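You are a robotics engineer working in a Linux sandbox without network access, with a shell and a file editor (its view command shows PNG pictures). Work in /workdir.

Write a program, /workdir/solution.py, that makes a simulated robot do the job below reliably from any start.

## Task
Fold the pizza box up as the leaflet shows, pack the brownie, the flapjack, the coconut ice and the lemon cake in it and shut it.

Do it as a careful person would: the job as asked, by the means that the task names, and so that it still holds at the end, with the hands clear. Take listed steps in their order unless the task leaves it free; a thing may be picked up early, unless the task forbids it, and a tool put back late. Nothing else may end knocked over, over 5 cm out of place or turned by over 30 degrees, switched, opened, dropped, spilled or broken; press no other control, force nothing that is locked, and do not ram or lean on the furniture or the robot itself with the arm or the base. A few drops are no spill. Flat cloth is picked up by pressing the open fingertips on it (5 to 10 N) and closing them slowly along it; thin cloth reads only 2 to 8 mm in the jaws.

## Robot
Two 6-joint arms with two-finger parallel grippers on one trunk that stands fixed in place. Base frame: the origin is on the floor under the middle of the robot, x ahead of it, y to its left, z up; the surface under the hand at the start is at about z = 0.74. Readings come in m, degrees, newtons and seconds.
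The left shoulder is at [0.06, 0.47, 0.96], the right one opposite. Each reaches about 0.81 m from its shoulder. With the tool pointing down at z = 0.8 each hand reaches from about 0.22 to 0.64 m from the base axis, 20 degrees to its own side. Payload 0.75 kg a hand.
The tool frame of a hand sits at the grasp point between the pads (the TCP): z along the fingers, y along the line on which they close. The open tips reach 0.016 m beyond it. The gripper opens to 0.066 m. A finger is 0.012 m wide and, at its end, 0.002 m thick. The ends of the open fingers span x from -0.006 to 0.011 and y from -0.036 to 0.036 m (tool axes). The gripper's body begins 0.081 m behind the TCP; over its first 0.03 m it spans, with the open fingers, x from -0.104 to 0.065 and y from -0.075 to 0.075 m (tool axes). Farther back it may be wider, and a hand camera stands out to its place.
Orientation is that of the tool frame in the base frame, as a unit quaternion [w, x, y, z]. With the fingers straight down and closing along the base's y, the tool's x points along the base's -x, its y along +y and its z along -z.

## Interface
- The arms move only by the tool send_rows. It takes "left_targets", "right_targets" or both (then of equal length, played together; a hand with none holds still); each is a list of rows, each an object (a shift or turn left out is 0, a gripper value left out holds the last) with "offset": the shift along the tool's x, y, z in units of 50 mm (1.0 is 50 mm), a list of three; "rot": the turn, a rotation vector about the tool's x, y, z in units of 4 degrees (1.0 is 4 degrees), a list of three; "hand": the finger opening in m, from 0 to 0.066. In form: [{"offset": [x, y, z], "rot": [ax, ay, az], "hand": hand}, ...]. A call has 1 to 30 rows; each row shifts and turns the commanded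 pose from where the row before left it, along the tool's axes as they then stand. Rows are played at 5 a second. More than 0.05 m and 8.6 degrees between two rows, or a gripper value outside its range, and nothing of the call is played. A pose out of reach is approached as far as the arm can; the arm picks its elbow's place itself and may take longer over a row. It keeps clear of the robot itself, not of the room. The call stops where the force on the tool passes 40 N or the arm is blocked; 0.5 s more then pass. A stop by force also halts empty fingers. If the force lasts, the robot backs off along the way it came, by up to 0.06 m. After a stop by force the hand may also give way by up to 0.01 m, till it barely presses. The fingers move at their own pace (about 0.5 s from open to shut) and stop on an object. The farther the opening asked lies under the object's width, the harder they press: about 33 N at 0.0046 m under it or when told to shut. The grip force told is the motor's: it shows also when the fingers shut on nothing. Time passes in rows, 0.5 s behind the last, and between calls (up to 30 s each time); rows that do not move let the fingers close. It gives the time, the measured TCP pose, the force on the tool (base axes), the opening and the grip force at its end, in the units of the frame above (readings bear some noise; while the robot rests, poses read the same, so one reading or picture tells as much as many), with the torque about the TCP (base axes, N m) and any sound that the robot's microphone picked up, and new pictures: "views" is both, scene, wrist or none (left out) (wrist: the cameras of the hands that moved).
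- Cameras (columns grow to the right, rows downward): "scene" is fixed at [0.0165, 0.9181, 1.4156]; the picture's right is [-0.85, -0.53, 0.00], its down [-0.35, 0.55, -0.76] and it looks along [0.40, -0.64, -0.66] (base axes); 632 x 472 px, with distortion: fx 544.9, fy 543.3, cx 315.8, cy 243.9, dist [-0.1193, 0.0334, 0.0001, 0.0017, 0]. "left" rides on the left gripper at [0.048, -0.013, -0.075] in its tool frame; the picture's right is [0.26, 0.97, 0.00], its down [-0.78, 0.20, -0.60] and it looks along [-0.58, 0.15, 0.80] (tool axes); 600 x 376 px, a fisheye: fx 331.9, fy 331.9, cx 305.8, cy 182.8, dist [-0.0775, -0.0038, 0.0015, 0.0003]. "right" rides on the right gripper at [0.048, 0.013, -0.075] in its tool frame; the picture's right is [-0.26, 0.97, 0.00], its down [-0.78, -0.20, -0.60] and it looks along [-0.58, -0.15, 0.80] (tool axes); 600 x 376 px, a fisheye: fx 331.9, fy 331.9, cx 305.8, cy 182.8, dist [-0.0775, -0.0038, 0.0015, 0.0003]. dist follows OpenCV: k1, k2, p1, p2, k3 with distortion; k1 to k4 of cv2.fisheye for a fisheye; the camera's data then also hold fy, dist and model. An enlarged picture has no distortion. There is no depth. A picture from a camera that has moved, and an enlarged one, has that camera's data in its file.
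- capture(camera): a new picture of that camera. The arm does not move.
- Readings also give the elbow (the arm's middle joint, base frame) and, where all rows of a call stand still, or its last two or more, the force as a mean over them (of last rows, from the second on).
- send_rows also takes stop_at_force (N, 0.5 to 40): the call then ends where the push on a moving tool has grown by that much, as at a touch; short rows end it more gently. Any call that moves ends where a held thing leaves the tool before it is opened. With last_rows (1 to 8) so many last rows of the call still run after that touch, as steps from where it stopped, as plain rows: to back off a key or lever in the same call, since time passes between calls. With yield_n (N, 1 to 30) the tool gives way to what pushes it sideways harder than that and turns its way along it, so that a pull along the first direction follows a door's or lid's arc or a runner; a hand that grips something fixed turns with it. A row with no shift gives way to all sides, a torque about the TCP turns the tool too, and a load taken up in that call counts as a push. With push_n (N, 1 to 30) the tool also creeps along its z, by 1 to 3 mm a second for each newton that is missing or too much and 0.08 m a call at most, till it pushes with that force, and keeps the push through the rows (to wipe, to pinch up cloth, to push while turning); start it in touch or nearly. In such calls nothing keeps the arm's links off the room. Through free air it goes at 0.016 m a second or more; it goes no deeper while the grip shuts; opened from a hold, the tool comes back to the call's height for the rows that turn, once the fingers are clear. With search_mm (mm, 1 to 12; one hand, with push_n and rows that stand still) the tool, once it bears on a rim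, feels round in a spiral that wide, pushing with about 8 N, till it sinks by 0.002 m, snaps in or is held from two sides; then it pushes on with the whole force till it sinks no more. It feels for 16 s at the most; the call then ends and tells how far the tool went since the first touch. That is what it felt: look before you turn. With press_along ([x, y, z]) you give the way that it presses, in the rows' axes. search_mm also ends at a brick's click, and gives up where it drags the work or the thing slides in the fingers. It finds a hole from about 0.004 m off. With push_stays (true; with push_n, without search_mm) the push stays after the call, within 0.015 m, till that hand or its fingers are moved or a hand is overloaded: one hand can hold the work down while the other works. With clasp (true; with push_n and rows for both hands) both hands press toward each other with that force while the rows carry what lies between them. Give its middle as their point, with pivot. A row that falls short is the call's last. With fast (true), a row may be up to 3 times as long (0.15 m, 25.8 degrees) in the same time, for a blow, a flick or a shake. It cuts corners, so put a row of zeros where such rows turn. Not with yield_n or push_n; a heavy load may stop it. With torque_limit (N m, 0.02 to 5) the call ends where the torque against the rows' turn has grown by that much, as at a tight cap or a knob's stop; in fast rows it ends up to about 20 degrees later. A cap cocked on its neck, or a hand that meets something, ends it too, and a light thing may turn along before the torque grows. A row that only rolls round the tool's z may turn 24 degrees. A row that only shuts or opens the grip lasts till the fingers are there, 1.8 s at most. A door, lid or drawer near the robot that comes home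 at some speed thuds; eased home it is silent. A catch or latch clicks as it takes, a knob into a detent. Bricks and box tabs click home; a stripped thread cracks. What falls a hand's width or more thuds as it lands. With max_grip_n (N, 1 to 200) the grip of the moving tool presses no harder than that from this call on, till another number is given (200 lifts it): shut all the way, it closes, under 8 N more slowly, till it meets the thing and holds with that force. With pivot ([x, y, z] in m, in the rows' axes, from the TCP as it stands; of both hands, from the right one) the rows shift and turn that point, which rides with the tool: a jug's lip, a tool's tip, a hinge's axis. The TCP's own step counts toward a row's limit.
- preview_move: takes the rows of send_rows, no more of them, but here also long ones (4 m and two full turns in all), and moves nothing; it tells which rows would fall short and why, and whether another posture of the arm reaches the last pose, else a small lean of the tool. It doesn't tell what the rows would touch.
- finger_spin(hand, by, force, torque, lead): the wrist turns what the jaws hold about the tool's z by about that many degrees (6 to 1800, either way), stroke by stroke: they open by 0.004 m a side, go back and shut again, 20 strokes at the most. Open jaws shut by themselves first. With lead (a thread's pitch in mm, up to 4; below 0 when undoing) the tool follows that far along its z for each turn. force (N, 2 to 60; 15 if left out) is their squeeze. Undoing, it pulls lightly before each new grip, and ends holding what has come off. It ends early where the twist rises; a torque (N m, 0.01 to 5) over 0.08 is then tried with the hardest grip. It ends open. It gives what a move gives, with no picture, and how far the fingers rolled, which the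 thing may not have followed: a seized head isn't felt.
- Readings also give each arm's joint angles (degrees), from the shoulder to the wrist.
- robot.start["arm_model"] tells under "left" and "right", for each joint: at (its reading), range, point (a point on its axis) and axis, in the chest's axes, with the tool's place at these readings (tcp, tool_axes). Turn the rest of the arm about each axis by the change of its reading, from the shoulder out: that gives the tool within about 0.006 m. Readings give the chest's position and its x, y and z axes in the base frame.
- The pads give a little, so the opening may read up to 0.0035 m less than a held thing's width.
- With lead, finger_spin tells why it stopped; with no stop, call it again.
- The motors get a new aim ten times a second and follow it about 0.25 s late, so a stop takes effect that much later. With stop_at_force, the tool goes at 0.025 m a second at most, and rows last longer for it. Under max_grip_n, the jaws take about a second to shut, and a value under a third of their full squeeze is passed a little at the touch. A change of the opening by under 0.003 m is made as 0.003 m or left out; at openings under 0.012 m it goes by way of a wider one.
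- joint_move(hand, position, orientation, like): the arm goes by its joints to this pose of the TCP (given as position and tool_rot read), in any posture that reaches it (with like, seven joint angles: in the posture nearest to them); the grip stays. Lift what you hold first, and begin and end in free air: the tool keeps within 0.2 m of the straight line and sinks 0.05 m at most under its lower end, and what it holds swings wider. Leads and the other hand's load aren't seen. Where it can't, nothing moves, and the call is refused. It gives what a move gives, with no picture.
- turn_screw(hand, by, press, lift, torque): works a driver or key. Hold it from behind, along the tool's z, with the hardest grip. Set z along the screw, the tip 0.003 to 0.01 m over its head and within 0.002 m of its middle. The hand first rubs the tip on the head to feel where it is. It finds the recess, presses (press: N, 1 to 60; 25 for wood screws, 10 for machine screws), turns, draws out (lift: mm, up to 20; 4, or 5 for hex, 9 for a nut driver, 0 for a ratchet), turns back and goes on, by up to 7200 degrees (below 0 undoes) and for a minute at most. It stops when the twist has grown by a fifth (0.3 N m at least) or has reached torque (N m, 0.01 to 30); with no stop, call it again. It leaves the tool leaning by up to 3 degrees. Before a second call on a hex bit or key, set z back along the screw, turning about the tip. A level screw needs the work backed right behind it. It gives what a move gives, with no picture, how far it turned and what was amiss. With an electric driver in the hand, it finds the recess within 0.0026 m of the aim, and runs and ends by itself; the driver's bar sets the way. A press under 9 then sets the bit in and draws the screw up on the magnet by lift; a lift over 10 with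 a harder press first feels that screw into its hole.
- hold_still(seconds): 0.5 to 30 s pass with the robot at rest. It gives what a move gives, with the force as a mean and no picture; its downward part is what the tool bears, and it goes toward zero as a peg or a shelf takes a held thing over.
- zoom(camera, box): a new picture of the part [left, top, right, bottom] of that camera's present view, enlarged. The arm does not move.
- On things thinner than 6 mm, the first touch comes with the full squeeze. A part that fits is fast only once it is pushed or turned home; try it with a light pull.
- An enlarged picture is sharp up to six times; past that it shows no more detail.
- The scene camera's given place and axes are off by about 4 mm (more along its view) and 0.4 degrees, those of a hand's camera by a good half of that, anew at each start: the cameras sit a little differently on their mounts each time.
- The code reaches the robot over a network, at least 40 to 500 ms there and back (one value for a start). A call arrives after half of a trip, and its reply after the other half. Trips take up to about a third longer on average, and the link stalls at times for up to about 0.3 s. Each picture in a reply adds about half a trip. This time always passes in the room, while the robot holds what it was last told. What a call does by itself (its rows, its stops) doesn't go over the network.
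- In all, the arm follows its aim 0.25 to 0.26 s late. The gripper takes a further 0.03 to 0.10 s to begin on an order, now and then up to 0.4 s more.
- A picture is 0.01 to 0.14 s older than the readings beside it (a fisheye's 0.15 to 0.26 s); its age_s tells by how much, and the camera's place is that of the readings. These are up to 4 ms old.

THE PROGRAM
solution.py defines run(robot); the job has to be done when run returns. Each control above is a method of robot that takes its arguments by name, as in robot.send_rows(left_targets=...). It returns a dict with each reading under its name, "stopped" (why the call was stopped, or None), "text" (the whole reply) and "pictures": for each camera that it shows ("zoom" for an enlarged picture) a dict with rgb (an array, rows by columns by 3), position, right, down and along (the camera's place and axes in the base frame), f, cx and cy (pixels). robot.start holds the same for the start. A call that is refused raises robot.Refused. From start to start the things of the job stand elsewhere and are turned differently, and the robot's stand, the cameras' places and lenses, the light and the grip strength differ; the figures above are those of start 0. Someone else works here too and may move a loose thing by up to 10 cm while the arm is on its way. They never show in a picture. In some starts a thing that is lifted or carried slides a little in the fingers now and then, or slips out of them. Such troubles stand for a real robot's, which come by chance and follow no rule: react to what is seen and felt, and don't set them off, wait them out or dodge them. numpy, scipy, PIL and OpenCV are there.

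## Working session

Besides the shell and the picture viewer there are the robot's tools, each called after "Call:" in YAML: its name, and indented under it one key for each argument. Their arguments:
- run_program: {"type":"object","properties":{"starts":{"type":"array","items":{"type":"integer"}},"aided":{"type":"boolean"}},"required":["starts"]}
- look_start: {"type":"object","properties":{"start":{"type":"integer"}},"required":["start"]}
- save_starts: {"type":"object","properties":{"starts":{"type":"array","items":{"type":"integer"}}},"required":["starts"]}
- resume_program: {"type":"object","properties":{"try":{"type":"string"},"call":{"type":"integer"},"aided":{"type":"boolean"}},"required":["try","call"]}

Start 0 reads:
t: 0.0
left_position: [0.3537, 0.2234, 1.0577]
left_tool_rot: [-0.008, 0.001, 1.0, 0.006]
left_ft_force: [-0.5, -0.8, -0.4]
left_moment: [0.01, -0.04, -0.02]
left_opening: 0.066
left_gripper_force: 0.1
left_joint angles: [40.0, 5.4, 0.0, 83.8, 0.0, 92.0, 39.8]
left_elbow: [0.127, 0.4139, 1.2532]
right_position: [0.3398, -0.0943, 0.9781]
right_tool_rot: [-0.007, -0.003, 1.0, -0.009]
right_ft_force: [0.1, 0.2, 0.4]
right_moment: [0.05, 0.02, -0.01]
right_opening: 0.066
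right_gripper_force: 0.1
right_joint angles: [53.3, 23.6, 0.0, 72.7, 0.0, 85.0, 52.9]
right_elbow: [0.1639, -0.3301, 1.2109]
chest position: [0.0, 0.0, 0.9599]
chest axes: [[1.0, 0.0, 0.0], [0.0, 1.0, 0.0], [0.0, 0.0, 1.0]]
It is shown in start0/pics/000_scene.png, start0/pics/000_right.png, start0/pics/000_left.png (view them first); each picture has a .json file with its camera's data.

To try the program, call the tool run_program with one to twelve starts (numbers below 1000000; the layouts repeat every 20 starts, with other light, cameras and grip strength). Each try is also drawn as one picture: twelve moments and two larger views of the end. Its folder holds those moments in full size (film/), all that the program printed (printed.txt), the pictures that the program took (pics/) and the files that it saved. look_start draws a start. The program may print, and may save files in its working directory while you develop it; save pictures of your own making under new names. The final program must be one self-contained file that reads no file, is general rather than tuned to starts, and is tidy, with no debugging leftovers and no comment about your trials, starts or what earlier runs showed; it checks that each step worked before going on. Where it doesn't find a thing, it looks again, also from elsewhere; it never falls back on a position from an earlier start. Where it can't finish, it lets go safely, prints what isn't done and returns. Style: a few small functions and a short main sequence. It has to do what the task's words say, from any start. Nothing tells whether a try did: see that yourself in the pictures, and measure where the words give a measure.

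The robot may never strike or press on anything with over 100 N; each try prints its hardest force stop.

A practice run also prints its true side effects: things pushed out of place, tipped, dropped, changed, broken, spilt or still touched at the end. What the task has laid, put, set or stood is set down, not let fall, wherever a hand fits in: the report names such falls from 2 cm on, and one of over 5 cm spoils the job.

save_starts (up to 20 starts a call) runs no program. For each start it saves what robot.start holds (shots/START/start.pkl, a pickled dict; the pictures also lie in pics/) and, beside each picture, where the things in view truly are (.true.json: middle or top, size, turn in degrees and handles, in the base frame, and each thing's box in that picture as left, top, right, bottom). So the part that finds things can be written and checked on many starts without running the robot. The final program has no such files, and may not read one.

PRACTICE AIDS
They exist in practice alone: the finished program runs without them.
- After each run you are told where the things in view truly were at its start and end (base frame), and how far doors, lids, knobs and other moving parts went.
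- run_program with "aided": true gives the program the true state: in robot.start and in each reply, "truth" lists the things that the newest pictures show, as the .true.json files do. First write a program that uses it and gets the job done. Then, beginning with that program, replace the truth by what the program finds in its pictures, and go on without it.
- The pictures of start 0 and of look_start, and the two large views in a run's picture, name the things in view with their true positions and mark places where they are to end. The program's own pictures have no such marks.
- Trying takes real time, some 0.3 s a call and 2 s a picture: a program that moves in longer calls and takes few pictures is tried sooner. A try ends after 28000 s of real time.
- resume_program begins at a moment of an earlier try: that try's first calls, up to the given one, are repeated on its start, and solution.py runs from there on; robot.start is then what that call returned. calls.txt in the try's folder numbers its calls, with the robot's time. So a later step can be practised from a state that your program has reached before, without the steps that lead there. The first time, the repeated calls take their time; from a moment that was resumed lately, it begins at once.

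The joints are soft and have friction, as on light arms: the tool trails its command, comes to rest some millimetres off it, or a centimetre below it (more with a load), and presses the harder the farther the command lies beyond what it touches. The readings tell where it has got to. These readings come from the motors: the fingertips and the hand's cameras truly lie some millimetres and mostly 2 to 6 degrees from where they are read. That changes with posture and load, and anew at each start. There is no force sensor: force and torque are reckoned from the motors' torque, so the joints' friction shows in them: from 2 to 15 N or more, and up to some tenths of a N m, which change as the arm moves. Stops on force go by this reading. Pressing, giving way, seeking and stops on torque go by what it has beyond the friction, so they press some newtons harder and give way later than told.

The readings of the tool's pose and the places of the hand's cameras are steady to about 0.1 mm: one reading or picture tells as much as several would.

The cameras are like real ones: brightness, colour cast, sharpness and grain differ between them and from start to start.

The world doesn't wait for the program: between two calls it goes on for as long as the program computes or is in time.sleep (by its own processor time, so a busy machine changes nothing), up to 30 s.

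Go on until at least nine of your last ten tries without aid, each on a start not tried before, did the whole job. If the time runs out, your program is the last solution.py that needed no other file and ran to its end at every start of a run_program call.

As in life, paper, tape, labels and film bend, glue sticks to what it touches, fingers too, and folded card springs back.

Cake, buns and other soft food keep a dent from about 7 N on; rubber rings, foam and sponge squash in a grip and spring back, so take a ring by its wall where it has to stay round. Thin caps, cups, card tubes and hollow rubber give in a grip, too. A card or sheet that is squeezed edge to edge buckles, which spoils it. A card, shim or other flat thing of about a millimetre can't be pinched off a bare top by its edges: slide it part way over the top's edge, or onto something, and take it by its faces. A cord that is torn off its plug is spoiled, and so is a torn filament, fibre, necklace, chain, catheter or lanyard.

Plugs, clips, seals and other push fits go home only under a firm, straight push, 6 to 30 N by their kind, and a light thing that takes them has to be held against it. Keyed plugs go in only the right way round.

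```bash
cd /workdir; ls -laR . | head -50; cat start0/pics/*.json; nproc; free -g; python3 -V; pip list 2>/dev/null
```

```text
.:
total 16
drwxr-xr-x  4 agent agent 4096 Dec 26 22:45 .
drwxr-xr-x 22 root  root  4096 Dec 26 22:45 ..
drwxr-xr-x  2 agent agent 4096 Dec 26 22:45 pics
drwxr-xr-x  3 agent agent 4096 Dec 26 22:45 start0

./pics:
total 8
drwxr-xr-x 2 agent agent 4096 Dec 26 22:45 .
drwxr-xr-x 4 agent agent 4096 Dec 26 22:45 ..

./start0:
total 12
drwxr-xr-x 3 agent agent 4096 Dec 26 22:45 .
drwxr-xr-x 4 agent agent 4096 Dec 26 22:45 ..
drwxr-xr-x 2 agent agent 4096 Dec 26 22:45 pics

./start0/pics:
total 1044
drwxr-xr-x 2 agent agent   4096 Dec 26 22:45 .
drwxr-xr-x 3 agent agent   4096 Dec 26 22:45 ..
-rw-r--r-- 1 agent agent    273 Jan  1  1970 000_left.json
-rw-r--r-- 1 agent agent 344309 Jan  1  1970 000_left.png
-rw-r--r-- 1 agent agent    278 Jan  1  1970 000_right.json
-rw-r--r-- 1 agent agent 309411 Jan  1  1970 000_right.png
-rw-r--r-- 1 agent agent    277 Jan  1  1970 000_scene.json
-rw-r--r-- 1 agent agent 387705 Jan  1  1970 000_scene.png
{"position": [0.3072, 0.2099, 1.1333], "right": [-0.2529, 0.9673, 0.0165], "down": [0.7862, 0.1955, 0.5863], "along": [0.5639, 0.1612, -0.81], "f": 331.9, "cx": 305.8, "cy": 182.8, "fy": 331.9, "dist": [-0.0775, -0.0038, 0.0015, 0.0003], "model": "fisheye", "age_s": 0.185}{"position": [0.2942, -0.0812, 1.0544], "right": [0.2506, 0.9678, -0.0212], "down": [0.7853, -0.1904, 0.5892], "along": [0.5662, -0.1643, -0.8078], "f": 331.9, "cx": 305.8, "cy": 182.8, "fy": 331.9, "dist": [-0.0775, -0.0038, 0.0015, 0.0003], "model": "fisheye", "age_s": 0.164}{"position": [0.0165, 0.9181, 1.4156], "right": [-0.8469, -0.5318, 0.0], "down": [-0.3483, 0.5548, -0.7556], "along": [0.4018, -0.6399, -0.6551], "f": 544.9, "cx": 315.8, "cy":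 243.9, "fy": 543.3, "dist": [-0.1193, 0.0334, 0.0001, 0.0017, 0], "model": "radial", "age_s": 0.107}2
               total        used        free      shared  buff/cache   available
Mem:               3           0           3           0           0           3
Swap:              0           0           0
Python 3.13.15
```

View /workdir/start0/pics/000_scene.png

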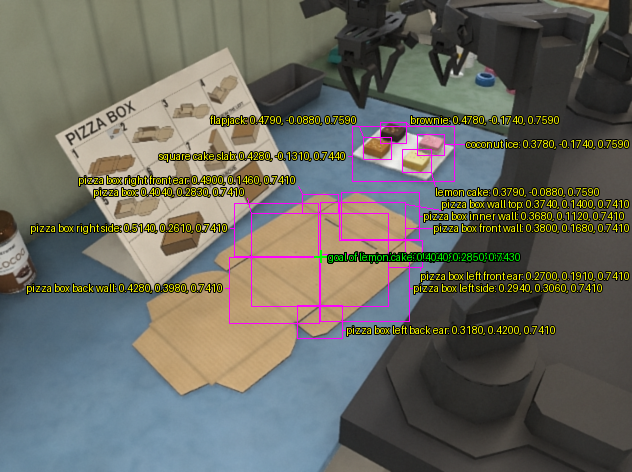

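View /workdir/start0/pics/000_right.png

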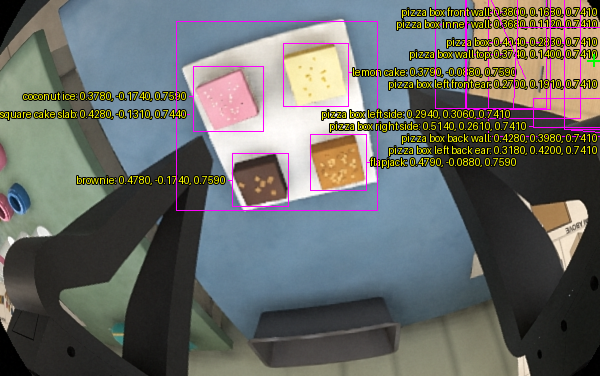

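View /workdir/start0/pics/000_left.png

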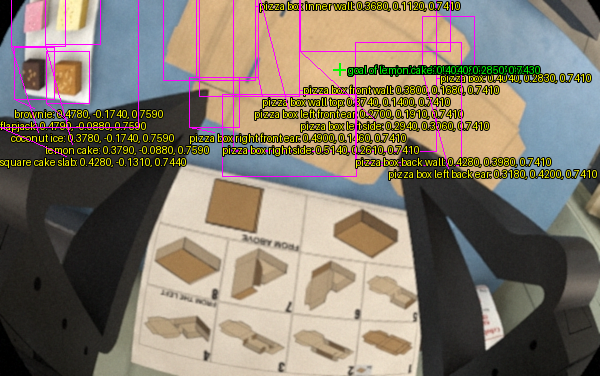

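Call:
save_starts:
  starts: [0,1,2,3,4,5,6,7,8,9,10,11,12,13,14,15,16,17,18,19]

```text
shots/0: start.pkl, pics/000_scene.true.json, pics/000_right.true.json, pics/000_left.true.json
shots/1: start.pkl, pics/000_scene.true.json, pics/000_right.true.json, pics/000_left.true.json
shots/2: start.pkl, pics/000_scene.true.json, pics/000_right.true.json, pics/000_left.true.json
shots/3: start.pkl, pics/000_scene.true.json, pics/000_right.true.json, pics/000_left.true.json
shots/4: start.pkl, pics/000_scene.true.json, pics/000_right.true.json, pics/000_left.true.json
shots/5: start.pkl, pics/000_scene.true.json, pics/000_right.true.json, pics/000_left.true.json
shots/6: start.pkl, pics/000_scene.true.json, pics/000_right.true.json, pics/000_left.true.json
shots/7: start.pkl, pics/000_scene.true.json, pics/000_right.true.json, pics/000_left.true.json
shots/8: start.pkl, pics/000_scene.true.json, pics/000_right.true.json, pics/000_left.true.json
shots/9: start.pkl, pics/000_scene.true.json, pics/000_right.true.json, pics/000_left.true.json
shots/10: start.pkl, pics/000_scene.true.json, pics/000_right.true.json, pics/000_left.true.json
shots/11: start.pkl, pics/000_scene.true.json, pics/000_right.true.json, pics/000_left.true.json
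shots/12: start.pkl, pics/000_scene.true.json, pics/000_right.true.json, pics/000_left.true.json
shots/13: start.pkl, pics/000_scene.true.json, pics/000_right.true.json, pics/000_left.true.json
shots/14: start.pkl, pics/000_scene.true.json, pics/000_right.true.json, pics/000_left.true.json
shots/15: start.pkl, pics/000_scene.true.json, pics/000_right.true.json, pics/000_left.true.json
shots/16: start.pkl, pics/000_scene.true.json, pics/000_right.true.json, pics/000_left.true.json
shots/17: start.pkl, pics/000_scene.true.json, pics/000_right.true.json, pics/000_left.true.json
shots/18: start.pkl, pics/000_scene.true.json, pics/000_right.true.json, pics/000_left.true.json
shots/19: start.pkl, pics/000_scene.true.json, pics/000_right.true.json, pics/000_left.true.json
```

```bash
cd /workdir; ls -R shots/0; cat shots/0/pics/000_scene.true.json; python3 -c "
import pickle,numpy as np
d=pickle.load(open('shots/0/start.pkl','rb'))
def show(d,ind=0):
    for k,v in d.items():
        if isinstance(v,dict):
            print(' '*ind,k,':');show(v,ind+2)
        elif isinstance(v,np.ndarray): print(' '*ind,k,'array',v.shape,v.dtype, v if v.size<20 else '')
        else: print(' '*ind,k,repr(v))
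show(d)
"; python3 -c "import cv2,scipy,numpy,PIL;print(cv2.__version__,scipy.__version__,numpy.__version__,PIL.__version__)"; python3 -c "import matplotlib"; python3 -c "import mujoco"
```

```text
shots/0:
pics
start.pkl

shots/0/pics:
000_left.json
000_left.png
000_left.true.json
000_right.json
000_right.png
000_right.true.json
000_scene.json
000_scene.png
000_scene.true.json
{"time_s": 0.0, "things": [{"name": "pizza box", "centre": [0.404, 0.283, 0.741], "size": [0.173, 0.183, 0.003], "yaw": -12.0, "tilt": 0, "foot_top_z": [0.74, 0.743], "box": [251, 213, 388, 306]}, {"name": "brownie", "centre": [0.478, -0.174, 0.759], "size": [0.048, 0.048, 0.022], "yaw": -91.0, "tilt": 0, "foot_top_z": [0.748, 0.769], "box": [380, 122, 406, 143]}, {"name": "pizza box inside", "top": [0.404, 0.285, 0.743], "size": [0.146, 0.146], "yaw": -12.0}, {"name": "flapjack", "centre": [0.479, -0.088, 0.759], "size": [0.048, 0.048, 0.022], "yaw": -89.0, "tilt": 0, "foot_top_z": [0.748, 0.769], "box": [363, 137, 391, 159]}, {"name": "coconut ice", "centre": [0.378, -0.174, 0.759], "size": [0.048, 0.048, 0.022], "yaw": -87.0, "tilt": 0, "foot_top_z": [0.748, 0.769], "box": [417, 134, 444, 155]}, {"name": "lemon cake", "centre": [0.379, -0.088, 0.759], "size": [0.048, 0.048, 0.022], "yaw": -90.0, "tilt": 0, "foot_top_z": [0.748, 0.769], "box": [402, 149, 431, 172]}, {"name": "square cake slab", "centre": [0.428, -0.131, 0.744], "size": [0.165, 0.19, 0.008], "yaw": -90.0, "tilt": 0, "foot_top_z": [0.74, 0.748], "box": [352, 126, 454, 181]}, {"name": "pizza box inner wall", "centre": [0.368, 0.112, 0.741], "handles": [[0.365, 0.096, 0.741]], "moves": "turns", "axis": [-0.98, 0.2, 0.0], "pivot": [0.374, 0.137, 0.741], "now": 0.0, "shut_open": [90.0, 0.0], "box": [341, 192, 419, 239]}, {"name": "pizza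 box front wall", "centre": [0.38, 0.168, 0.741], "moves": "turns", "axis": [-0.98, 0.2, 0.0], "pivot": [0.385, 0.194, 0.741], "now": -0.0, "shut_open": [90.0, 0.0], "box": [320, 202, 405, 254]}, {"name": "pizza box wall top", "centre": [0.374, 0.14, 0.741], "moves": "turns", "axis": [-0.98, 0.2, 0.0], "pivot": [0.375, 0.144, 0.741], "now": -0.0, "shut_open": [90.0, 0.0], "box": [339, 202, 405, 240]}, {"name": "pizza box left front ear", "centre": [0.27, 0.191, 0.741], "handles": [[0.276, 0.167, 0.741]], "moves": "turns", "axis": [-0.98, 0.2, 0.0], "pivot": [0.276, 0.22, 0.741], "now": -0.0, "shut_open": [90.0, 0.0], "box": [388, 240, 422, 267]}, {"name": "pizza box left side", "centre": [0.294, 0.306, 0.741], "moves": "turns", "axis": [0.2, 0.98, 0.0], "pivot": [0.319, 0.301, 0.741], "now": 0.0, "shut_open": [90.0, 0.0], "box": [320, 254, 409, 321]}, {"name": "pizza box right front ear", "centre": [0.49, 0.146, 0.741], "handles": [[0.481, 0.124, 0.741]], "moves": "turns", "axis": [-0.98, 0.2, 0.0], "pivot": [0.496, 0.174, 0.741], "now": -0.0, "shut_open": [90.0, 0.0], "box": [302, 194, 338, 213]}, {"name": "pizza box right side", "centre": [0.514, 0.261, 0.741], "moves": "turns", "axis": [-0.2, -0.98, 0.0], "pivot": [0.489, 0.266, 0.741], "now": 0.0, "shut_open": [90.0, 0.0], "box": [234, 203, 318, 256]}, {"name": "pizza box back wall", "centre": [0.428, 0.398, 0.741], "moves": "turns", "axis": [0.98, -0.2, 0.0], "pivot": [0.422, 0.373, 0.741], "now": -0.0, "shut_open": [90.0, 0.0], "box": [229, 257, 319, 323]}, {"name": "pizza box left back ear", "centre": [0.318, 0.42, 0.741], "handles": [[0.332, 0.44, 0.741]], "moves": "turns", "axis": [0.98, -0.2, 0.0], "pivot": [0.311, 0.393, 0.741], "now": 0.0, "shut_open": [90.0, 0.0], "box": [297, 305, 342, 338]}]} stopped None
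 text 't: 0.0\nleft_position: [0.3537, 0.2234, 1.0577]\nleft_tool_rot: [-0.008, 0.001, 1.0, 0.006]\nleft_ft_force: [-0.5, -0.8, -0.4]\nleft_moment: [0.01, -0.04, -0.02]\nleft_opening: 0.066\nleft_gripper_force: 0.1\nleft_joint angles: [40.0, 5.4, 0.0, 83.8, 0.0, 92.0, 39.8]\nleft_elbow: [0.127, 0.4139, 1.2532]\nright_position: [0.3398, -0.0943, 0.9781]\nright_tool_rot: [-0.007, -0.003, 1.0, -0.009]\nright_ft_force: [0.1, 0.2, 0.4]\nright_moment: [0.05, 0.02, -0.01]\nright_opening: 0.066\nright_gripper_force: 0.1\nright_joint angles: [53.3, 23.6, 0.0, 72.7, 0.0, 85.0, 52.9]\nright_elbow: [0.1639, -0.3301, 1.2109]\nchest position: [0.0, 0.0, 0.9599]\nchest axes: [[1.0, 0.0, 0.0], [0.0, 1.0, 0.0], [0.0, 0.0, 1.0]]'
 t 0.0
 left_position [0.3537, 0.2234, 1.0577]
 left_tool_rot [-0.008, 0.001, 1.0, 0.006]
 left_ft_force [-0.5, -0.8, -0.4]
 left_moment [0.01, -0.04, -0.02]
 left_opening 0.066
 left_gripper_force 0.1
 left_joint angles [40.0, 5.4, 0.0, 83.8, 0.0, 92.0, 39.8]
 left_elbow [0.127, 0.4139, 1.2532]
 right_position [0.3398, -0.0943, 0.9781]
 right_tool_rot [-0.007, -0.003, 1.0, -0.009]
 right_ft_force [0.1, 0.2, 0.4]
 right_moment [0.05, 0.02, -0.01]
 right_opening 0.066
 right_gripper_force 0.1
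 right_joint angles [53.3, 23.6, 0.0, 72.7, 0.0, 85.0, 52.9]
 right_elbow [0.1639, -0.3301, 1.2109]
 chest position [0.0, 0.0, 0.9599]
 chest axes [[1.0, 0.0, 0.0], [0.0, 1.0, 0.0], [0.0, 0.0, 1.0]]
 pictures :
   scene :
     position array (3,) float64 [0.0165 0.9181 1.4156]
     right array (3,) float64 [-0.8469 -0.5318  0.    ]
     down array (3,) float64 [-0.3483  0.5548 -0.7556]
     along array (3,) float64 [ 0.4018 -0.6399 -0.6551]
     f 544.9
     cx 315.8
     cy 243.9
     fy 543.3
     dist array (5,) float64 [-1.193e-01  3.340e-02  1.000e-04  1.700e-03  0.000e+00]
     model 'radial'
     age_s 0.107
     rgb array (472, 632, 3) uint8 
   right :
     position array (3,) float64 [ 0.2942 -0.0812  1.0544]
     right array (3,) float64 [ 0.2506  0.9678 -0.0212]
     down array (3,) float64 [ 0.7853 -0.1904  0.5892]
     along array (3,) float64 [ 0.5662 -0.1643 -0.8078]
     f 331.9
     cx 305.8
     cy 182.8
     fy 331.9
     dist array (4,) float64 [-0.0775 -0.0038  0.0015  0.0003]
     model 'fisheye'
     age_s 0.164
     rgb array (376, 600, 3) uint8 
   left :
     position array (3,) float64 [0.3072 0.2099 1.1333]
     right array (3,) float64 [-0.2529  0.9673  0.0165]
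     down array (3,) float64 [0.7862 0.1955 0.5863]
     along array (3,) float64 [ 0.5639  0.1612 -0.81  ]
     f 331.9
     cx 305.8
     cy 182.8
     fy 331.9
     dist array (4,) float64 [-0.0775 -0.0038  0.0015  0.0003]
     model 'fisheye'
     age_s 0.185
     rgb array (376, 600, 3) uint8 
 arm_model :
   left :
     at [40.02, 5.41, 0.0, 83.76, 0.03, 92.03, 39.85]
     range [[-175.0, 175.0], [-104.0, 70.0], [0.0, 0.0], [2.0, 178.0], [-175.0, 175.0], [-105.0, 126.0], [-175.0, 175.0]]
     point [[0.06, 0.47, -0.048], [0.06, 0.47, 0.0], [0.06, 0.47, 0.0], [0.1271, 0.4137, 0.293], [0.2802, 0.2851, 0.2959], [0.3568, 0.2208, 0.2974], [0.3551, 0.2222, 0.1926]]
     axis [[0.0, 0.0, -1.0], [0.643, 0.7658, 0.0], [0.0, 0.0, 0.0], [0.643, 0.7658, 0.0], [-0.7658, 0.643, -0.0144], [0.643, 0.7658, -0.0005], [0.0164, -0.0131, 0.9998]]
     slides [False, False, False, False, False, False, False]
     tcp [0.3536, 0.2234, 0.0977]
     tool_axes [[-0.9999, 0.0021, 0.0156], [0.0023, 0.9999, 0.0131], [-0.0156, 0.0131, -0.9998]]
   right :
     at [53.33, 23.64, 0.0, 72.69, 0.03, 84.98, 52.93]
     range [[-175.0, 175.0], [-104.0, 70.0], [0.0, 0.0], [2.0, 178.0], [-175.0, 175.0], [-105.0, 126.0], [-175.0, 175.0]]
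     point [[0.06, -0.47, -0.0481], [0.06, -0.47, 0.0], [0.06, -0.47, 0.0], [0.1644, -0.3298, 0.251], [0.2831, -0.1703, 0.2289], [0.3425, -0.0906, 0.2179], [0.341, -0.0925, 0.1132]]
     axis [[0.0, 0.0, 1.0], [-0.8021, 0.5972, 0.0], [0.0, 0.0, 0.0], [-0.8021, 0.5972, 0.0], [0.5936, 0.7972, -0.1102], [-0.802, 0.5973, 0.0006], [-0.0141, -0.018, -0.9997]]
     slides [False, False, False, False, False, False, False]
     tcp [0.3398, -0.0942, 0.0182]
     tool_axes [[-0.9999, -0.006, 0.0134], [-0.0063, 0.9998, -0.0179], [-0.0133, -0.018, -0.9998]]
4.12.0 1.16.1 2.3.5 12.3.0Traceback (most recent call last):
  File "<string>", line 1, in <module>
    import matplotlib
ModuleNotFoundError: No module named 'matplotlib'
```

```bash
cd /workdir; mkdir -p tmp; python3 -c "
import pickle,numpy as np,cv2
ims=[]
for s in range(20):
    d=pickle.load(open(f'shots/{s}/start.pkl','rb'))
    im=d['pictures']['scene']['rgb'][:,:,::-1].copy()
    cv2.putText(im,str(s),(10,30),0,1,(0,0,255),2)
    ims.append(im)
    print(s,im.shape)
for k in range(0,20,6):
    sub=ims[k:k+6]
    while len(sub)<6: sub.append(np.zeros_like(ims[0]))
    cv2.imwrite(f'tmp/m{k}.png',np.vstack([np.hstack(sub[:3]),np.hstack(sub[3:])]))
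"
```

```text
0 (472, 632, 3)
1 (472, 632, 3)
2 (472, 632, 3)
3 (472, 632, 3)
4 (472, 632, 3)
5 (472, 632, 3)
6 (472, 632, 3)
7 (472, 632, 3)
8 (472, 632, 3)
9 (472, 632, 3)
10 (472, 632, 3)
11 (472, 632, 3)
12 (472, 632, 3)
13 (472, 632, 3)
14 (472, 632, 3)
15 (472, 632, 3)
16 (472, 632, 3)
17 (472, 632, 3)
18 (472, 632, 3)
19 (472, 632, 3)
```

View /workdir/tmp/m0.png

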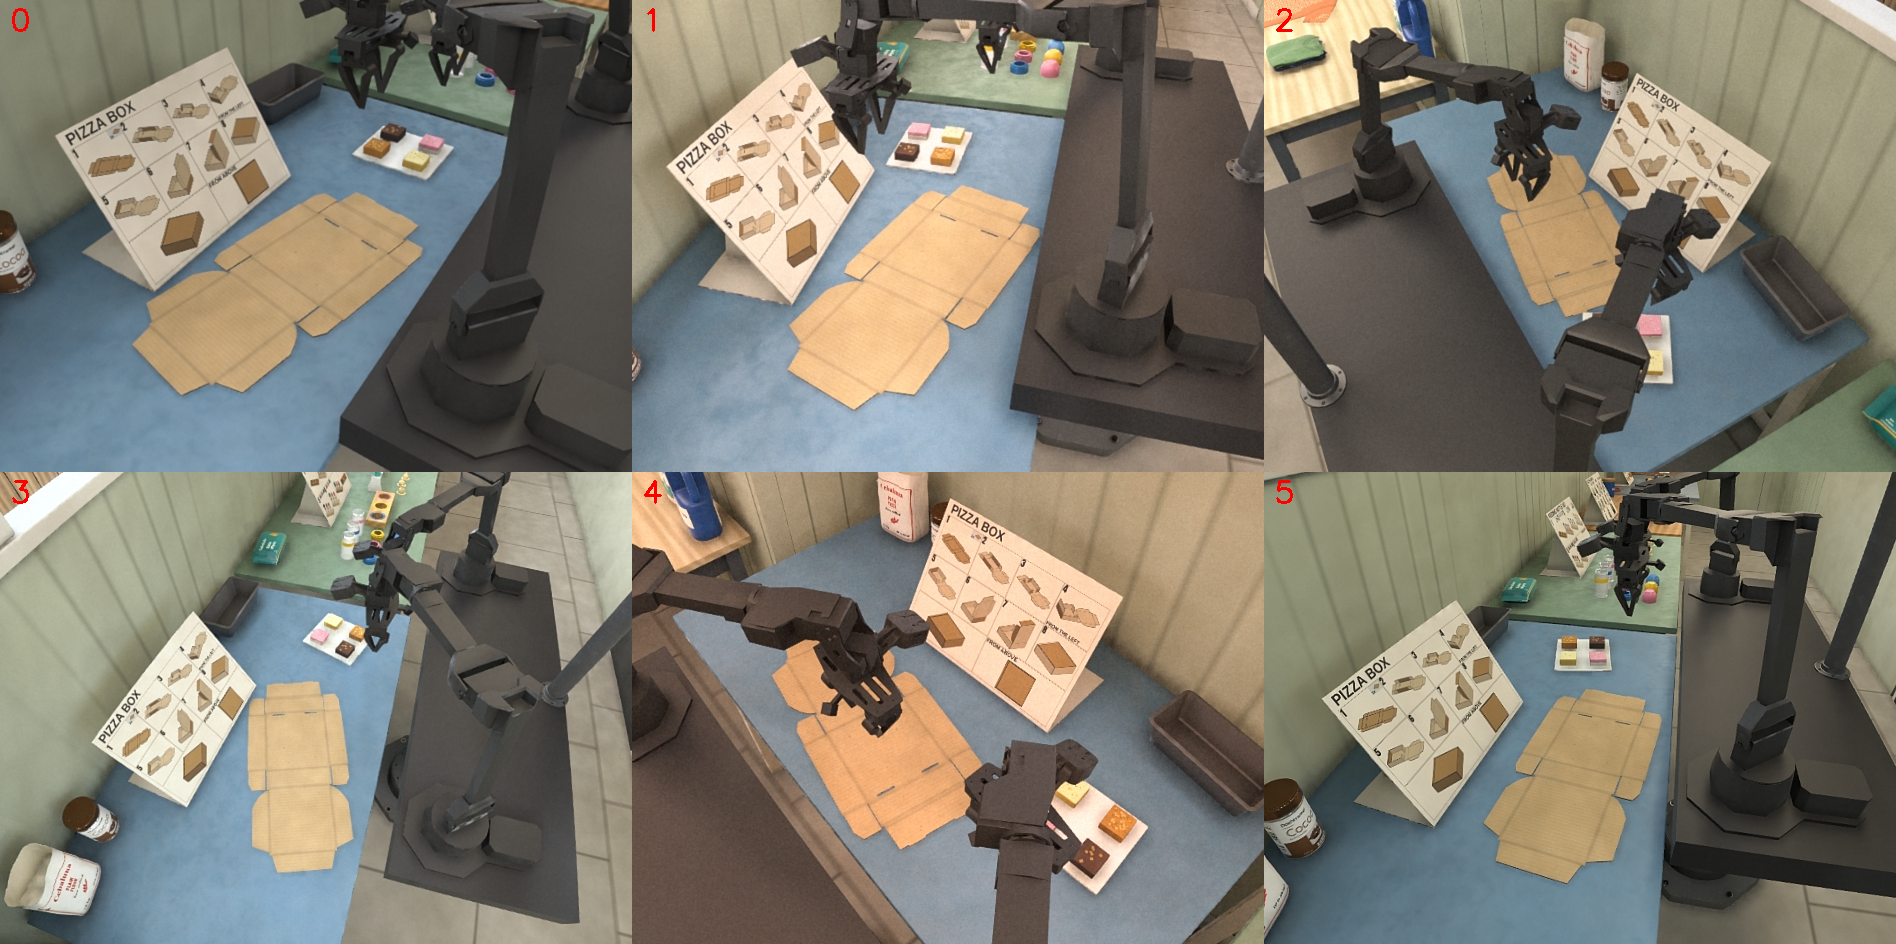

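View /workdir/tmp/m6.png

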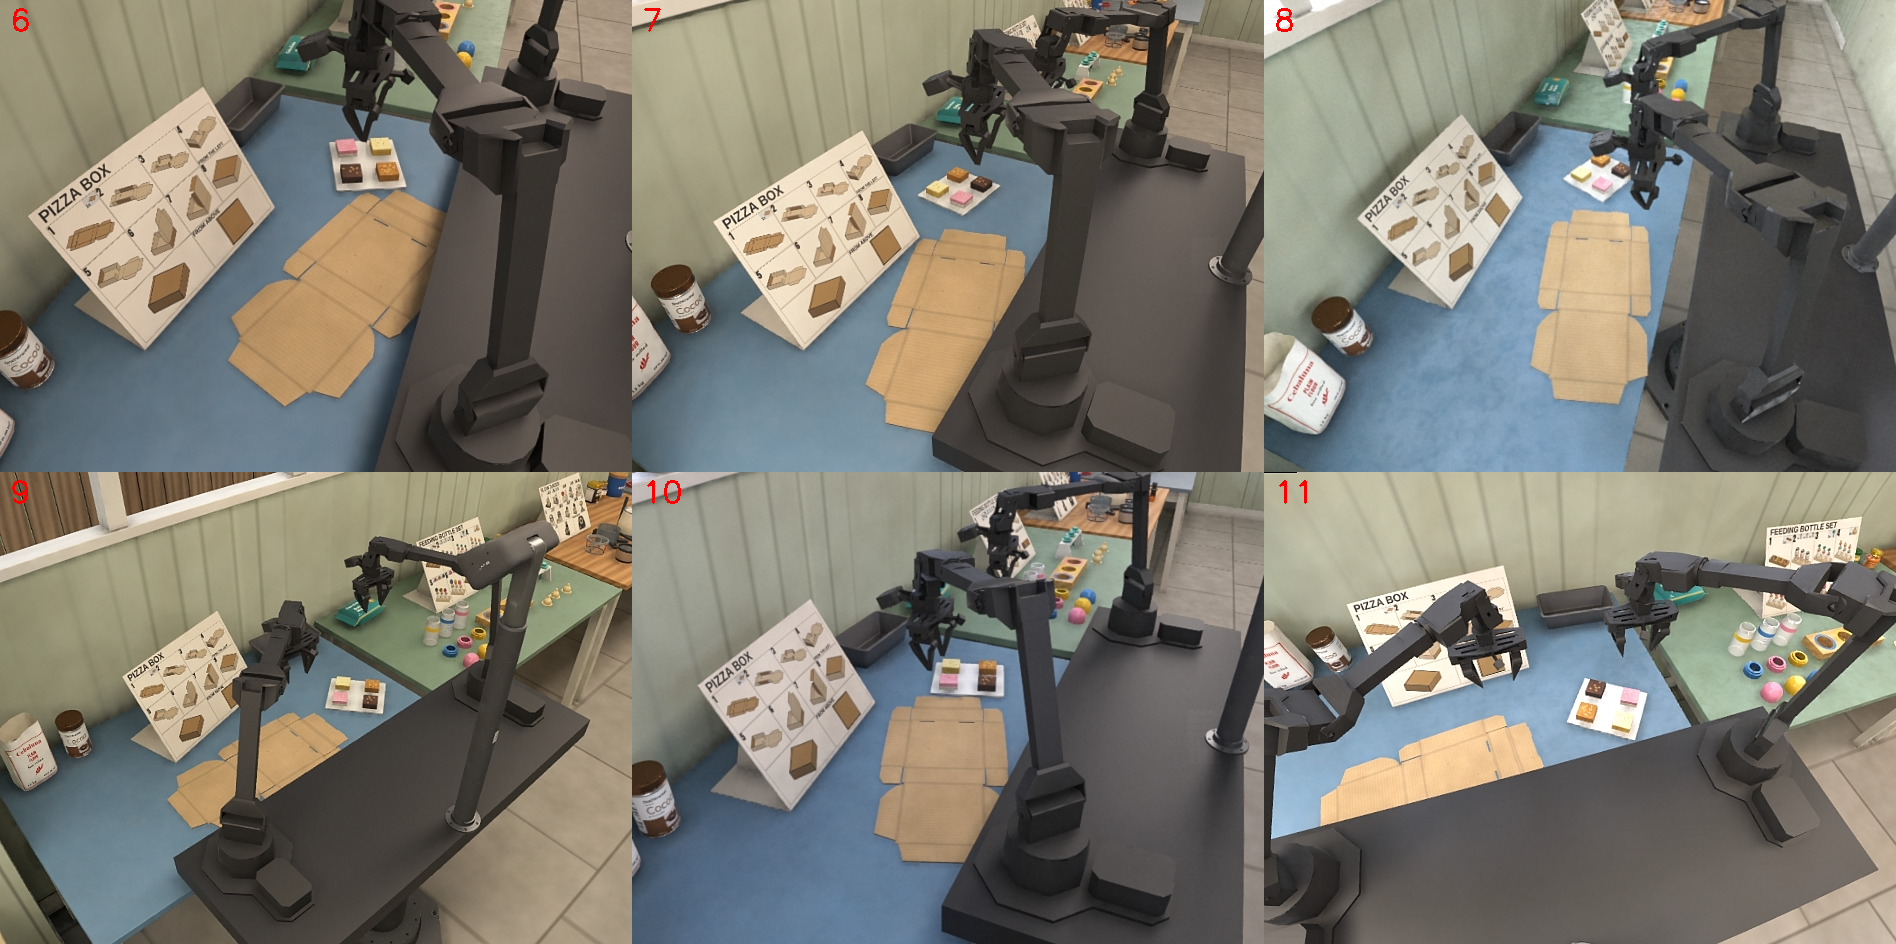

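```bash
cd /workdir; python3 -c "
import json,numpy as np,pickle
for s in range(20):
    T={}
    for c in ['scene','left','right']:
        for x in json.load(open(f'shots/{s}/pics/000_{c}.true.json'))['things']: T[x['name']]=x
    d=pickle.load(open(f'shots/{s}/start.pkl','rb'))
    b=T['pizza box'];sl=T.get('square cake slab',{'centre':0,'yaw':0}); lf=T.get('leaflet',{'centre':0,'yaw':0})
    print(s,b['centre'],b['size'],b['yaw'],'| slab',sl['centre'],sl['yaw'],'| leaf',lf['centre'],lf['yaw'],'| cam',d['pictures']['scene']['position'],d['left_position'],d['right_position'])
    if s==1: print(T['leaflet'])
names={}
for s in range(20):
    for c in ['scene','left','right']:
        for x in json.load(open(f'shots/{s}/pics/000_{c}.true.json'))['things']: names.setdefault(x['name'],(s,x))
for n,(s,x) in names.items(): print(s,x)
"
```

```text
0 [0.404, 0.283, 0.741] [0.173, 0.183, 0.003] -12.0 | slab [0.428, -0.131, 0.744] -90.0 | leaf 0 0 | cam [0.0165 0.9181 1.4156] [0.3537, 0.2234, 1.0577] [0.3398, -0.0943, 0.9781]
1 [0.352, 0.281, 0.741] [0.173, 0.183, 0.003] -17.0 | slab [0.48, -0.061, 0.744] 1.0 | leaf [0.671, 0.273, 0.873] -89.0 | cam [0.1569 1.0026 1.4167] [0.454, 0.344, 1.0116] [0.3406, -0.0885, 0.9679]
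{'name': 'leaflet', 'centre': [0.671, 0.273, 0.873], 'size': [0.42, 0.193, 0.265], 'yaw': -89.0, 'tilt': 0, 'foot_top_z': [0.74, 1.005], 'box': [428, 212, 579, 441]}
2 [0.401, 0.159, 0.742] [0.173, 0.183, 0.003] -8.0 | slab [0.371, -0.155, 0.744] 59.0 | leaf 0 0 | cam [-0.0191 -0.6493  1.824 ] [0.2768, 0.0846, 1.07] [0.3703, -0.193, 1.0147]
3 [0.483, 0.297, 0.741] [0.173, 0.183, 0.003] 21.0 | slab [0.46, -0.115, 0.744] 72.0 | leaf 0 0 | cam [0.3001 0.7576 1.6748] [0.3231, 0.1438, 1.0514] [0.332, -0.1176, 0.9809]
4 [0.412, 0.158, 0.741] [0.173, 0.183, 0.003] -8.0 | slab [0.57, -0.198, 0.744] -173.0 | leaf 0 0 | cam [ 0.1306 -0.3659  1.6532] [0.3434, 0.0804, 1.0101] [0.3661, -0.2007, 0.9751]
5 [0.361, 0.29, 0.741] [0.173, 0.183, 0.003] -7.0 | slab [0.464, -0.099, 0.744] -169.0 | leaf 0 0 | cam [0.2418 1.0183 1.3825] [0.3153, 0.1611, 1.027] [0.3222, -0.144, 0.9959]
6 [0.29, 0.121, 0.741] [0.173, 0.183, 0.003] -19.0 | slab [0.396, -0.157, 0.744] 25.0 | leaf 0 0 | cam [0.1755 0.763  1.493 ] [0.3346, 0.1148, 1.0492] [0.3419, -0.2408, 1.0582]
7 [0.322, 0.216, 0.741] [0.173, 0.183, 0.003] 16.0 | slab 0 0 | leaf 0 0 | cam [0.0026 0.8718 1.4619] [0.3117, 0.1686, 1.063] [0.2701, -0.1007, 1.0582]
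8 [0.421, 0.142, 0.741] [0.173, 0.183, 0.003] 13.0 | slab [0.511, -0.212, 0.744] 157.0 | leaf 0 0 | cam [0.2646 0.7631 1.5382] [0.3289, 0.1285, 1.0007] [0.4005, -0.2007, 0.9666]
9 [0.35, 0.13, 0.741] [0.173, 0.183, 0.003] -1.0 | slab [0.397, -0.234, 0.744] 129.0 | leaf 0 0 | cam [-0.6513  0.8999  1.9757] [0.3453, 0.0755, 1.0223] [0.4294, -0.3206, 1.051]
10 [0.377, 0.117, 0.741] [0.173, 0.183, 0.003] 21.0 | slab [0.434, -0.172, 0.744] 108.0 | leaf 0 0 | cam [-0.0429  1.1135  1.5362] [0.3903, 0.1478, 0.978] [0.3635, -0.2054, 1.0182]
11 [0.268, 0.173, 0.741] [0.173, 0.183, 0.003] 6.0 | slab [0.347, -0.25, 0.744] -35.0 | leaf [0.645, 0.146, 0.873] -86.0 | cam [-0.1384 -0.0212  1.4934] [0.3517, 0.0178, 0.9647] [0.3392, -0.2992, 0.9715]
12 [0.294, 0.282, 0.741] [0.173, 0.183, 0.003] 30.0 | slab [0.335, -0.096, 0.744] 130.0 | leaf 0 0 | cam [0.1013 0.3347 1.8532] [0.3838, 0.2534, 1.0386] [0.3449, -0.0682, 0.9946]
13 [0.369, 0.204, 0.741] [0.173, 0.183, 0.003] -5.0 | slab [0.369, -0.211, 0.744] -9.0 | leaf 0 0 | cam [0.0168 0.8878 1.4083] [0.3232, 0.1445, 1.0188] [0.3598, -0.2115, 0.9981]
14 [0.38, 0.279, 0.741] [0.173, 0.183, 0.003] 8.0 | slab 0 0 | leaf 0 0 | cam [-0.1088  1.1722  1.6746] [0.3784, 0.2546, 1.0497] [0.3579, -0.6735, 0.9594]
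15 [0.295, 0.323, 0.741] [0.173, 0.183, 0.003] -2.0 | slab [0.404, -0.084, 0.744] -137.0 | leaf [0.628, 0.344, 0.873] -98.0 | cam [0.2283 0.9796 1.486 ] [0.4512, 0.3485, 0.9809] [0.3472, -0.0562, 0.992]
16 [0.255, 0.065, 0.741] [0.173, 0.183, 0.003] -6.0 | slab [0.345, -0.254, 0.744] -131.0 | leaf 0 0 | cam [-0.1401 -0.0287  1.4945] [0.3527, 0.0169, 1.0033] [0.2914, -0.3773, 1.0748]
17 [0.356, 0.141, 0.741] [0.173, 0.183, 0.003] 31.0 | slab [0.433, -0.214, 0.744] -128.0 | leaf 0 0 | cam [0.0345 1.0333 1.7511] [0.3441, 0.0797, 0.971] [0.3801, -0.27, 1.0176]
18 [0.392, 0.191, 0.741] [0.173, 0.183, 0.003] 3.0 | slab [0.473, -0.238, 0.744] -116.0 | leaf 0 0 | cam [0.0759 0.8218 1.4224] [0.2821, 0.0636, 1.0442] [0.3782, -0.3205, 1.0218]
19 [0.308, 0.185, 0.741] [0.173, 0.183, 0.003] 0.0 | slab 0 0 | leaf 0 0 | cam [0.2733 0.8228 1.5173] [0.3297, 0.1268, 0.9828] [0.3058, -0.1777, 1.0626]
0 {'name': 'pizza box', 'centre': [0.404, 0.283, 0.741], 'size': [0.173, 0.183, 0.003], 'yaw': -12.0, 'tilt': 0, 'foot_top_z': [0.74, 0.743], 'box': [251, 213, 388, 306]}
0 {'name': 'brownie', 'centre': [0.478, -0.174, 0.759], 'size': [0.048, 0.048, 0.022], 'yaw': -91.0, 'tilt': 0, 'foot_top_z': [0.748, 0.769], 'box': [380, 122, 406, 143]}
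0 {'name': 'pizza box inside', 'top': [0.404, 0.285, 0.743], 'size': [0.146, 0.146], 'yaw': -12.0}
0 {'name': 'flapjack', 'centre': [0.479, -0.088, 0.759], 'size': [0.048, 0.048, 0.022], 'yaw': -89.0, 'tilt': 0, 'foot_top_z': [0.748, 0.769], 'box': [363, 137, 391, 159]}
0 {'name': 'coconut ice', 'centre': [0.378, -0.174, 0.759], 'size': [0.048, 0.048, 0.022], 'yaw': -87.0, 'tilt': 0, 'foot_top_z': [0.748, 0.769], 'box': [417, 134, 444, 155]}
0 {'name': 'lemon cake', 'centre': [0.379, -0.088, 0.759], 'size': [0.048, 0.048, 0.022], 'yaw': -90.0, 'tilt': 0, 'foot_top_z': [0.748, 0.769], 'box': [402, 149, 431, 172]}
0 {'name': 'square cake slab', 'centre': [0.428, -0.131, 0.744], 'size': [0.165, 0.19, 0.008], 'yaw': -90.0, 'tilt': 0, 'foot_top_z': [0.74, 0.748], 'box': [352, 126, 454, 181]}
0 {'name': 'pizza box inner wall', 'centre': [0.368, 0.112, 0.741], 'handles': [[0.365, 0.096, 0.741]], 'moves': 'turns', 'axis': [-0.98, 0.2, 0.0], 'pivot': [0.374, 0.137, 0.741], 'now': 0.0, 'shut_open': [90.0, 0.0], 'box': [341, 192, 419, 239]}
0 {'name': 'pizza box front wall', 'centre': [0.38, 0.168, 0.741], 'moves': 'turns', 'axis': [-0.98, 0.2, 0.0], 'pivot': [0.385, 0.194, 0.741], 'now': -0.0, 'shut_open': [90.0, 0.0], 'box': [320, 202, 405, 254]}
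0 {'name': 'pizza box wall top', 'centre': [0.374, 0.14, 0.741], 'moves': 'turns', 'axis': [-0.98, 0.2, 0.0], 'pivot': [0.375, 0.144, 0.741], 'now': -0.0, 'shut_open': [90.0, 0.0], 'box': [339, 202, 405, 240]}
0 {'name': 'pizza box left front ear', 'centre': [0.27, 0.191, 0.741], 'handles': [[0.276, 0.167, 0.741]], 'moves': 'turns', 'axis': [-0.98, 0.2, 0.0], 'pivot': [0.276, 0.22, 0.741], 'now': -0.0, 'shut_open': [90.0, 0.0], 'box': [388, 240, 422, 267]}
0 {'name': 'pizza box left side', 'centre': [0.294, 0.306, 0.741], 'moves': 'turns', 'axis': [0.2, 0.98, 0.0], 'pivot': [0.319, 0.301, 0.741], 'now': 0.0, 'shut_open': [90.0, 0.0], 'box': [320, 254, 409, 321]}
0 {'name': 'pizza box right front ear', 'centre': [0.49, 0.146, 0.741], 'handles': [[0.481, 0.124, 0.741]], 'moves': 'turns', 'axis': [-0.98, 0.2, 0.0], 'pivot': [0.496, 0.174, 0.741], 'now': -0.0, 'shut_open': [90.0, 0.0], 'box': [302, 194, 338, 213]}
0 {'name': 'pizza box right side', 'centre': [0.514, 0.261, 0.741], 'moves': 'turns', 'axis': [-0.2, -0.98, 0.0], 'pivot': [0.489, 0.266, 0.741], 'now': 0.0, 'shut_open': [90.0, 0.0], 'box': [234, 203, 318, 256]}
0 {'name': 'pizza box back wall', 'centre': [0.428, 0.398, 0.741], 'moves': 'turns', 'axis': [0.98, -0.2, 0.0], 'pivot': [0.422, 0.373, 0.741], 'now': -0.0, 'shut_open': [90.0, 0.0], 'box': [229, 257, 319, 323]}
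0 {'name': 'pizza box left back ear', 'centre': [0.318, 0.42, 0.741], 'handles': [[0.332, 0.44, 0.741]], 'moves': 'turns', 'axis': [0.98, -0.2, 0.0], 'pivot': [0.311, 0.393, 0.741], 'now': 0.0, 'shut_open': [90.0, 0.0], 'box': [297, 305, 342, 338]}
1 {'name': 'pizza box right back ear', 'centre': [0.493, 0.361, 0.741], 'handles': [[0.495, 0.383, 0.741]], 'moves': 'turns', 'axis': [0.96, -0.29, 0.0], 'pivot': [0.486, 0.333, 0.741], 'now': 0.0, 'shut_open': [90.0, 0.0], 'box': [212, 253, 247, 281]}
1 {'name': 'leaflet', 'centre': [0.671, 0.273, 0.873], 'size': [0.42, 0.193, 0.265], 'yaw': -89.0, 'tilt': 0, 'foot_top_z': [0.74, 1.005], 'box': [33, 56, 243, 306]}
1 {'name': 'pizza box right lid wing', 'centre': [0.517, 0.475, 0.741], 'handles': [[0.534, 0.482, 0.741]], 'moves': 'turns', 'axis': [-0.29, -0.96, 0.0], 'pivot': [0.497, 0.477, 0.741], 'now': 0.0, 'shut_open': [90.0, 0.0], 'box': [157, 281, 231, 344]}
1 {'name': 'pizza box lid', 'centre': [0.418, 0.501, 0.741], 'moves': 'turns', 'axis': [0.96, -0.29, 0.0], 'pivot': [0.393, 0.418, 0.741], 'now': 0.0, 'shut_open': [90.0, 0.0], 'box': [165, 280, 311, 394]}
8 {'name': 'pizza box left lid wing', 'centre': [0.269, 0.345, 0.741], 'handles': [[0.252, 0.353, 0.741]], 'moves': 'turns', 'axis': [-0.23, 0.97, 0.0], 'pivot': [0.289, 0.347, 0.741], 'now': 0.0, 'shut_open': [90.0, 0.0], 'box': [363, 316, 384, 382]}
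14 {'name': 'feeding bottle', 'centre': [0.49, -0.72, 0.793], 'size': [0.055, 0.055, 0.106], 'yaw': -110.0, 'tilt': 0, 'foot_top_z': [0.74, 0.846], 'box': [454, 43, 474, 77]}
```

```bash
cd /workdir; cat > solution.py <<'EOF'
import numpy as np, cv2, pickle
def run(robot):
    print([a for a in dir(robot) if not a.startswith('_')])
    boxes=[(930-632,20,1130-632,260)]
    i=0
    for (l,t,r,b) in [(270,20,500,270),(290,40,370,120),(330,65,410,145),(370,85,450,165),(410,110,490,190),(275,80,355,160),(310,100,390,180),(350,125,430,205),(390,150,470,230),(275,125,355,205),(345,175,425,255)]:
        r=robot.zoom(camera='scene',box=[l,t,r,b])
        cv2.imwrite(f'z{i}.png',r['pictures']['zoom']['rgb'][:,:,::-1]); i+=1
        print(r['pictures']['zoom']['rgb'].shape, r['text'])
EOF
```

```text
(no output)
```

Call:
run_program:
  starts: [4]
  aided: true

```text
start 4: the program ran to its end; ended at 4 s after 11 calls; force stops 0; side effects: none; picture: runs/002_start4/film.png
truly, at the start (base frame, m): pizza box middle [0.412, 0.158, 0.741], turned -8.0 degrees; brownie middle [0.534, -0.253, 0.759], turned -173.0 degrees; pizza box inside top [0.412, 0.159, 0.743], turned -8.0 degrees; flapjack middle [0.619, -0.243, 0.759], turned -172.0 degrees; coconut ice middle [0.522, -0.154, 0.759], turned -170.0 degrees; lemon cake middle [0.607, -0.143, 0.759], turned -173.0 degrees; pizza box left front ear middle [0.284, 0.057, 0.741], turned to -0.0 degrees (shut 90.0, open 0.0); pizza box front wall middle [0.395, 0.041, 0.741], turned to -0.0 degrees (shut 90.0, open 0.0); pizza box wall top middle [0.391, 0.013, 0.741], turned to -0.0 degrees (shut 90.0, open 0.0); pizza box inner wall middle [0.387, -0.015, 0.741], turned to 0.0 degrees (shut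 90.0, open 0.0); pizza box left side middle [0.301, 0.174, 0.741], turned to 0.0 degrees (shut 90.0, open 0.0); square cake slab middle [0.57, -0.198, 0.744], turned -173.0 degrees; pizza box right front ear middle [0.506, 0.025, 0.741], turned to -0.0 degrees (shut 90.0, open 0.0); pizza box right side middle [0.523, 0.141, 0.741], turned to 0.0 degrees (shut 90.0, open 0.0); pizza box left back ear middle [0.318, 0.289, 0.741], turned to 0.0 degrees (shut 90.0, open 0.0); pizza box back wall middle [0.429, 0.274, 0.741], turned to -0.0 degrees (shut 90.0, open 0.0)
truly, at the end (base frame, m): pizza box middle [0.412, 0.158, 0.741], turned -8.0 degrees; brownie middle [0.534, -0.253, 0.759], turned -173.0 degrees; pizza box inside top [0.412, 0.159, 0.743], turned -8.0 degrees; flapjack middle [0.619, -0.243, 0.759], turned -172.0 degrees; coconut ice middle [0.522, -0.154, 0.759], turned -170.0 degrees; lemon cake middle [0.607, -0.143, 0.759], turned -173.0 degrees; pizza box left front ear middle [0.284, 0.057, 0.741], turned to -0.0 degrees (shut 90.0, open 0.0); pizza box front wall middle [0.395, 0.041, 0.741], turned to -0.0 degrees (shut 90.0, open 0.0); pizza box wall top middle [0.391, 0.013, 0.741], turned to -0.0 degrees (shut 90.0, open 0.0); pizza box inner wall middle [0.387, -0.015, 0.741], turned to 0.0 degrees (shut 90.0, open 0.0); pizza box left side middle [0.301, 0.174, 0.741], turned to 0.0 degrees (shut 90.0, open 0.0); square cake slab middle [0.57, -0.198, 0.744], turned -173.0 degrees; pizza box right front ear middle [0.506, 0.025, 0.741], turned to -0.0 degrees (shut 90.0, open 0.0); pizza box right side middle [0.523, 0.141, 0.741], turned to 0.0 degrees (shut 90.0, open 0.0); pizza box left back ear middle [0.318, 0.289, 0.741], turned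 to 0.0 degrees (shut 90.0, open 0.0); pizza box back wall middle [0.429, 0.274, 0.741], turned to -0.0 degrees (shut 90.0, open 0.0)
truly, parts that move: pizza box left front ear turns from 90 (shut) to 0 (open) degrees: -0 at the start, -0 to -0 on the way, -0 at the end; pizza box front wall turns from 90 (shut) to 0 (open) degrees: -0 at the start, -0 to -0 on the way, -0 at the end; pizza box wall top turns from 90 (shut) to 0 (open) degrees: -0 at the start, -0 to -0 on the way, -0 at the end; pizza box inner wall turns from 90 (shut) to 0 (open) degrees: 0 at the start, 0 to 0 on the way, 0 at the end; pizza box left side turns from 90 (shut) to 0 (open) degrees: 0 at the start, 0 to 0 on the way, 0 at the end; pizza box right front ear turns from 90 (shut) to 0 (open) degrees: -0 at the start, -0 to -0 on the way, -0 at the end; pizza box right side turns from 90 (shut) to 0 (open) degrees: 0 at the start, 0 to 0 on the way, 0 at the end; pizza box left back ear turns from 90 (shut) to 0 (open) degrees: 0 at the start, 0 to 0 on the way, 0 at the end
['Refused', 'start']
(472, 632, 3) 1.83 times; it has an f, cx and cy of its own
(472, 632, 3) 5.69 times; it has an f, cx and cy of its own
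(472, 632, 3) 5.72 times; it has an f, cx and cy of its own
(472, 632, 3) 5.72 times; it has an f, cx and cy of its own
(472, 632, 3) 5.73 times; it has an f, cx and cy of its own
(472, 632, 3) 5.77 times; it has an f, cx and cy of its own
(472, 632, 3) 5.79 times; it has an f, cx and cy of its own
(472, 632, 3) 5.80 times; it has an f, cx and cy of its own
(472, 632, 3) 5.81 times; it has an f, cx and cy of its own
(472, 632, 3) 5.83 times; it has an f, cx and cy of its own
(472, 632, 3) 5.85 times; it has an f, cx and cy of its own
```

```bash
cd /workdir; ls -R runs/002_start4 | head -60; cat runs/002_start4/calls.txt; python3 -c "
import cv2,numpy as np
ims=[cv2.imread(f'runs/002_start4/z{i}.png') for i in range(11)]
cv2.imwrite('tmp/a.png',np.vstack([np.hstack(ims[1:3]),np.hstack(ims[3:5])]))
cv2.imwrite('tmp/b.png',np.vstack([np.hstack(ims[5:7]),np.hstack(ims[7:9])]))
cv2.imwrite('tmp/c.png',np.hstack([ims[0],ims[9],ims[10]]))
"
```

```text
runs/002_start4:
calls.txt
film
film.png
pics
printed.txt
solution.py
z0.png
z1.png
z10.png
z2.png
z3.png
z4.png
z5.png
z6.png
z7.png
z8.png
z9.png

runs/002_start4/film:
00_0s.png
01_0s.png
02_0s.png
03_0s.png
04_0s.png
05_0s.png
06_4s.png
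07_4s.png
08_4s.png
09_4s.png
10_4s.png
11_4s.png

runs/002_start4/pics:
000_left.json
000_left.png
000_right.json
000_right.png
000_scene.json
000_scene.png
001_zoom.json
001_zoom.png
002_zoom.json
002_zoom.png
003_zoom.json
003_zoom.png
004_zoom.json
004_zoom.png
005_zoom.json
005_zoom.png
006_zoom.json
006_zoom.png
007_zoom.json
007_zoom.png
008_zoom.json
008_zoom.png
009_zoom.json
009_zoom.png
010_zoom.json
010_zoom.png
1 0.2 s zoom
2 0.5 s zoom
3 0.9 s zoom
4 1.2 s zoom
5 1.6 s zoom
6 1.9 s zoom
7 2.3 s zoom
8 2.6 s zoom
9 3.0 s zoom
10 3.3 s zoom
11 3.7 s zoom
```

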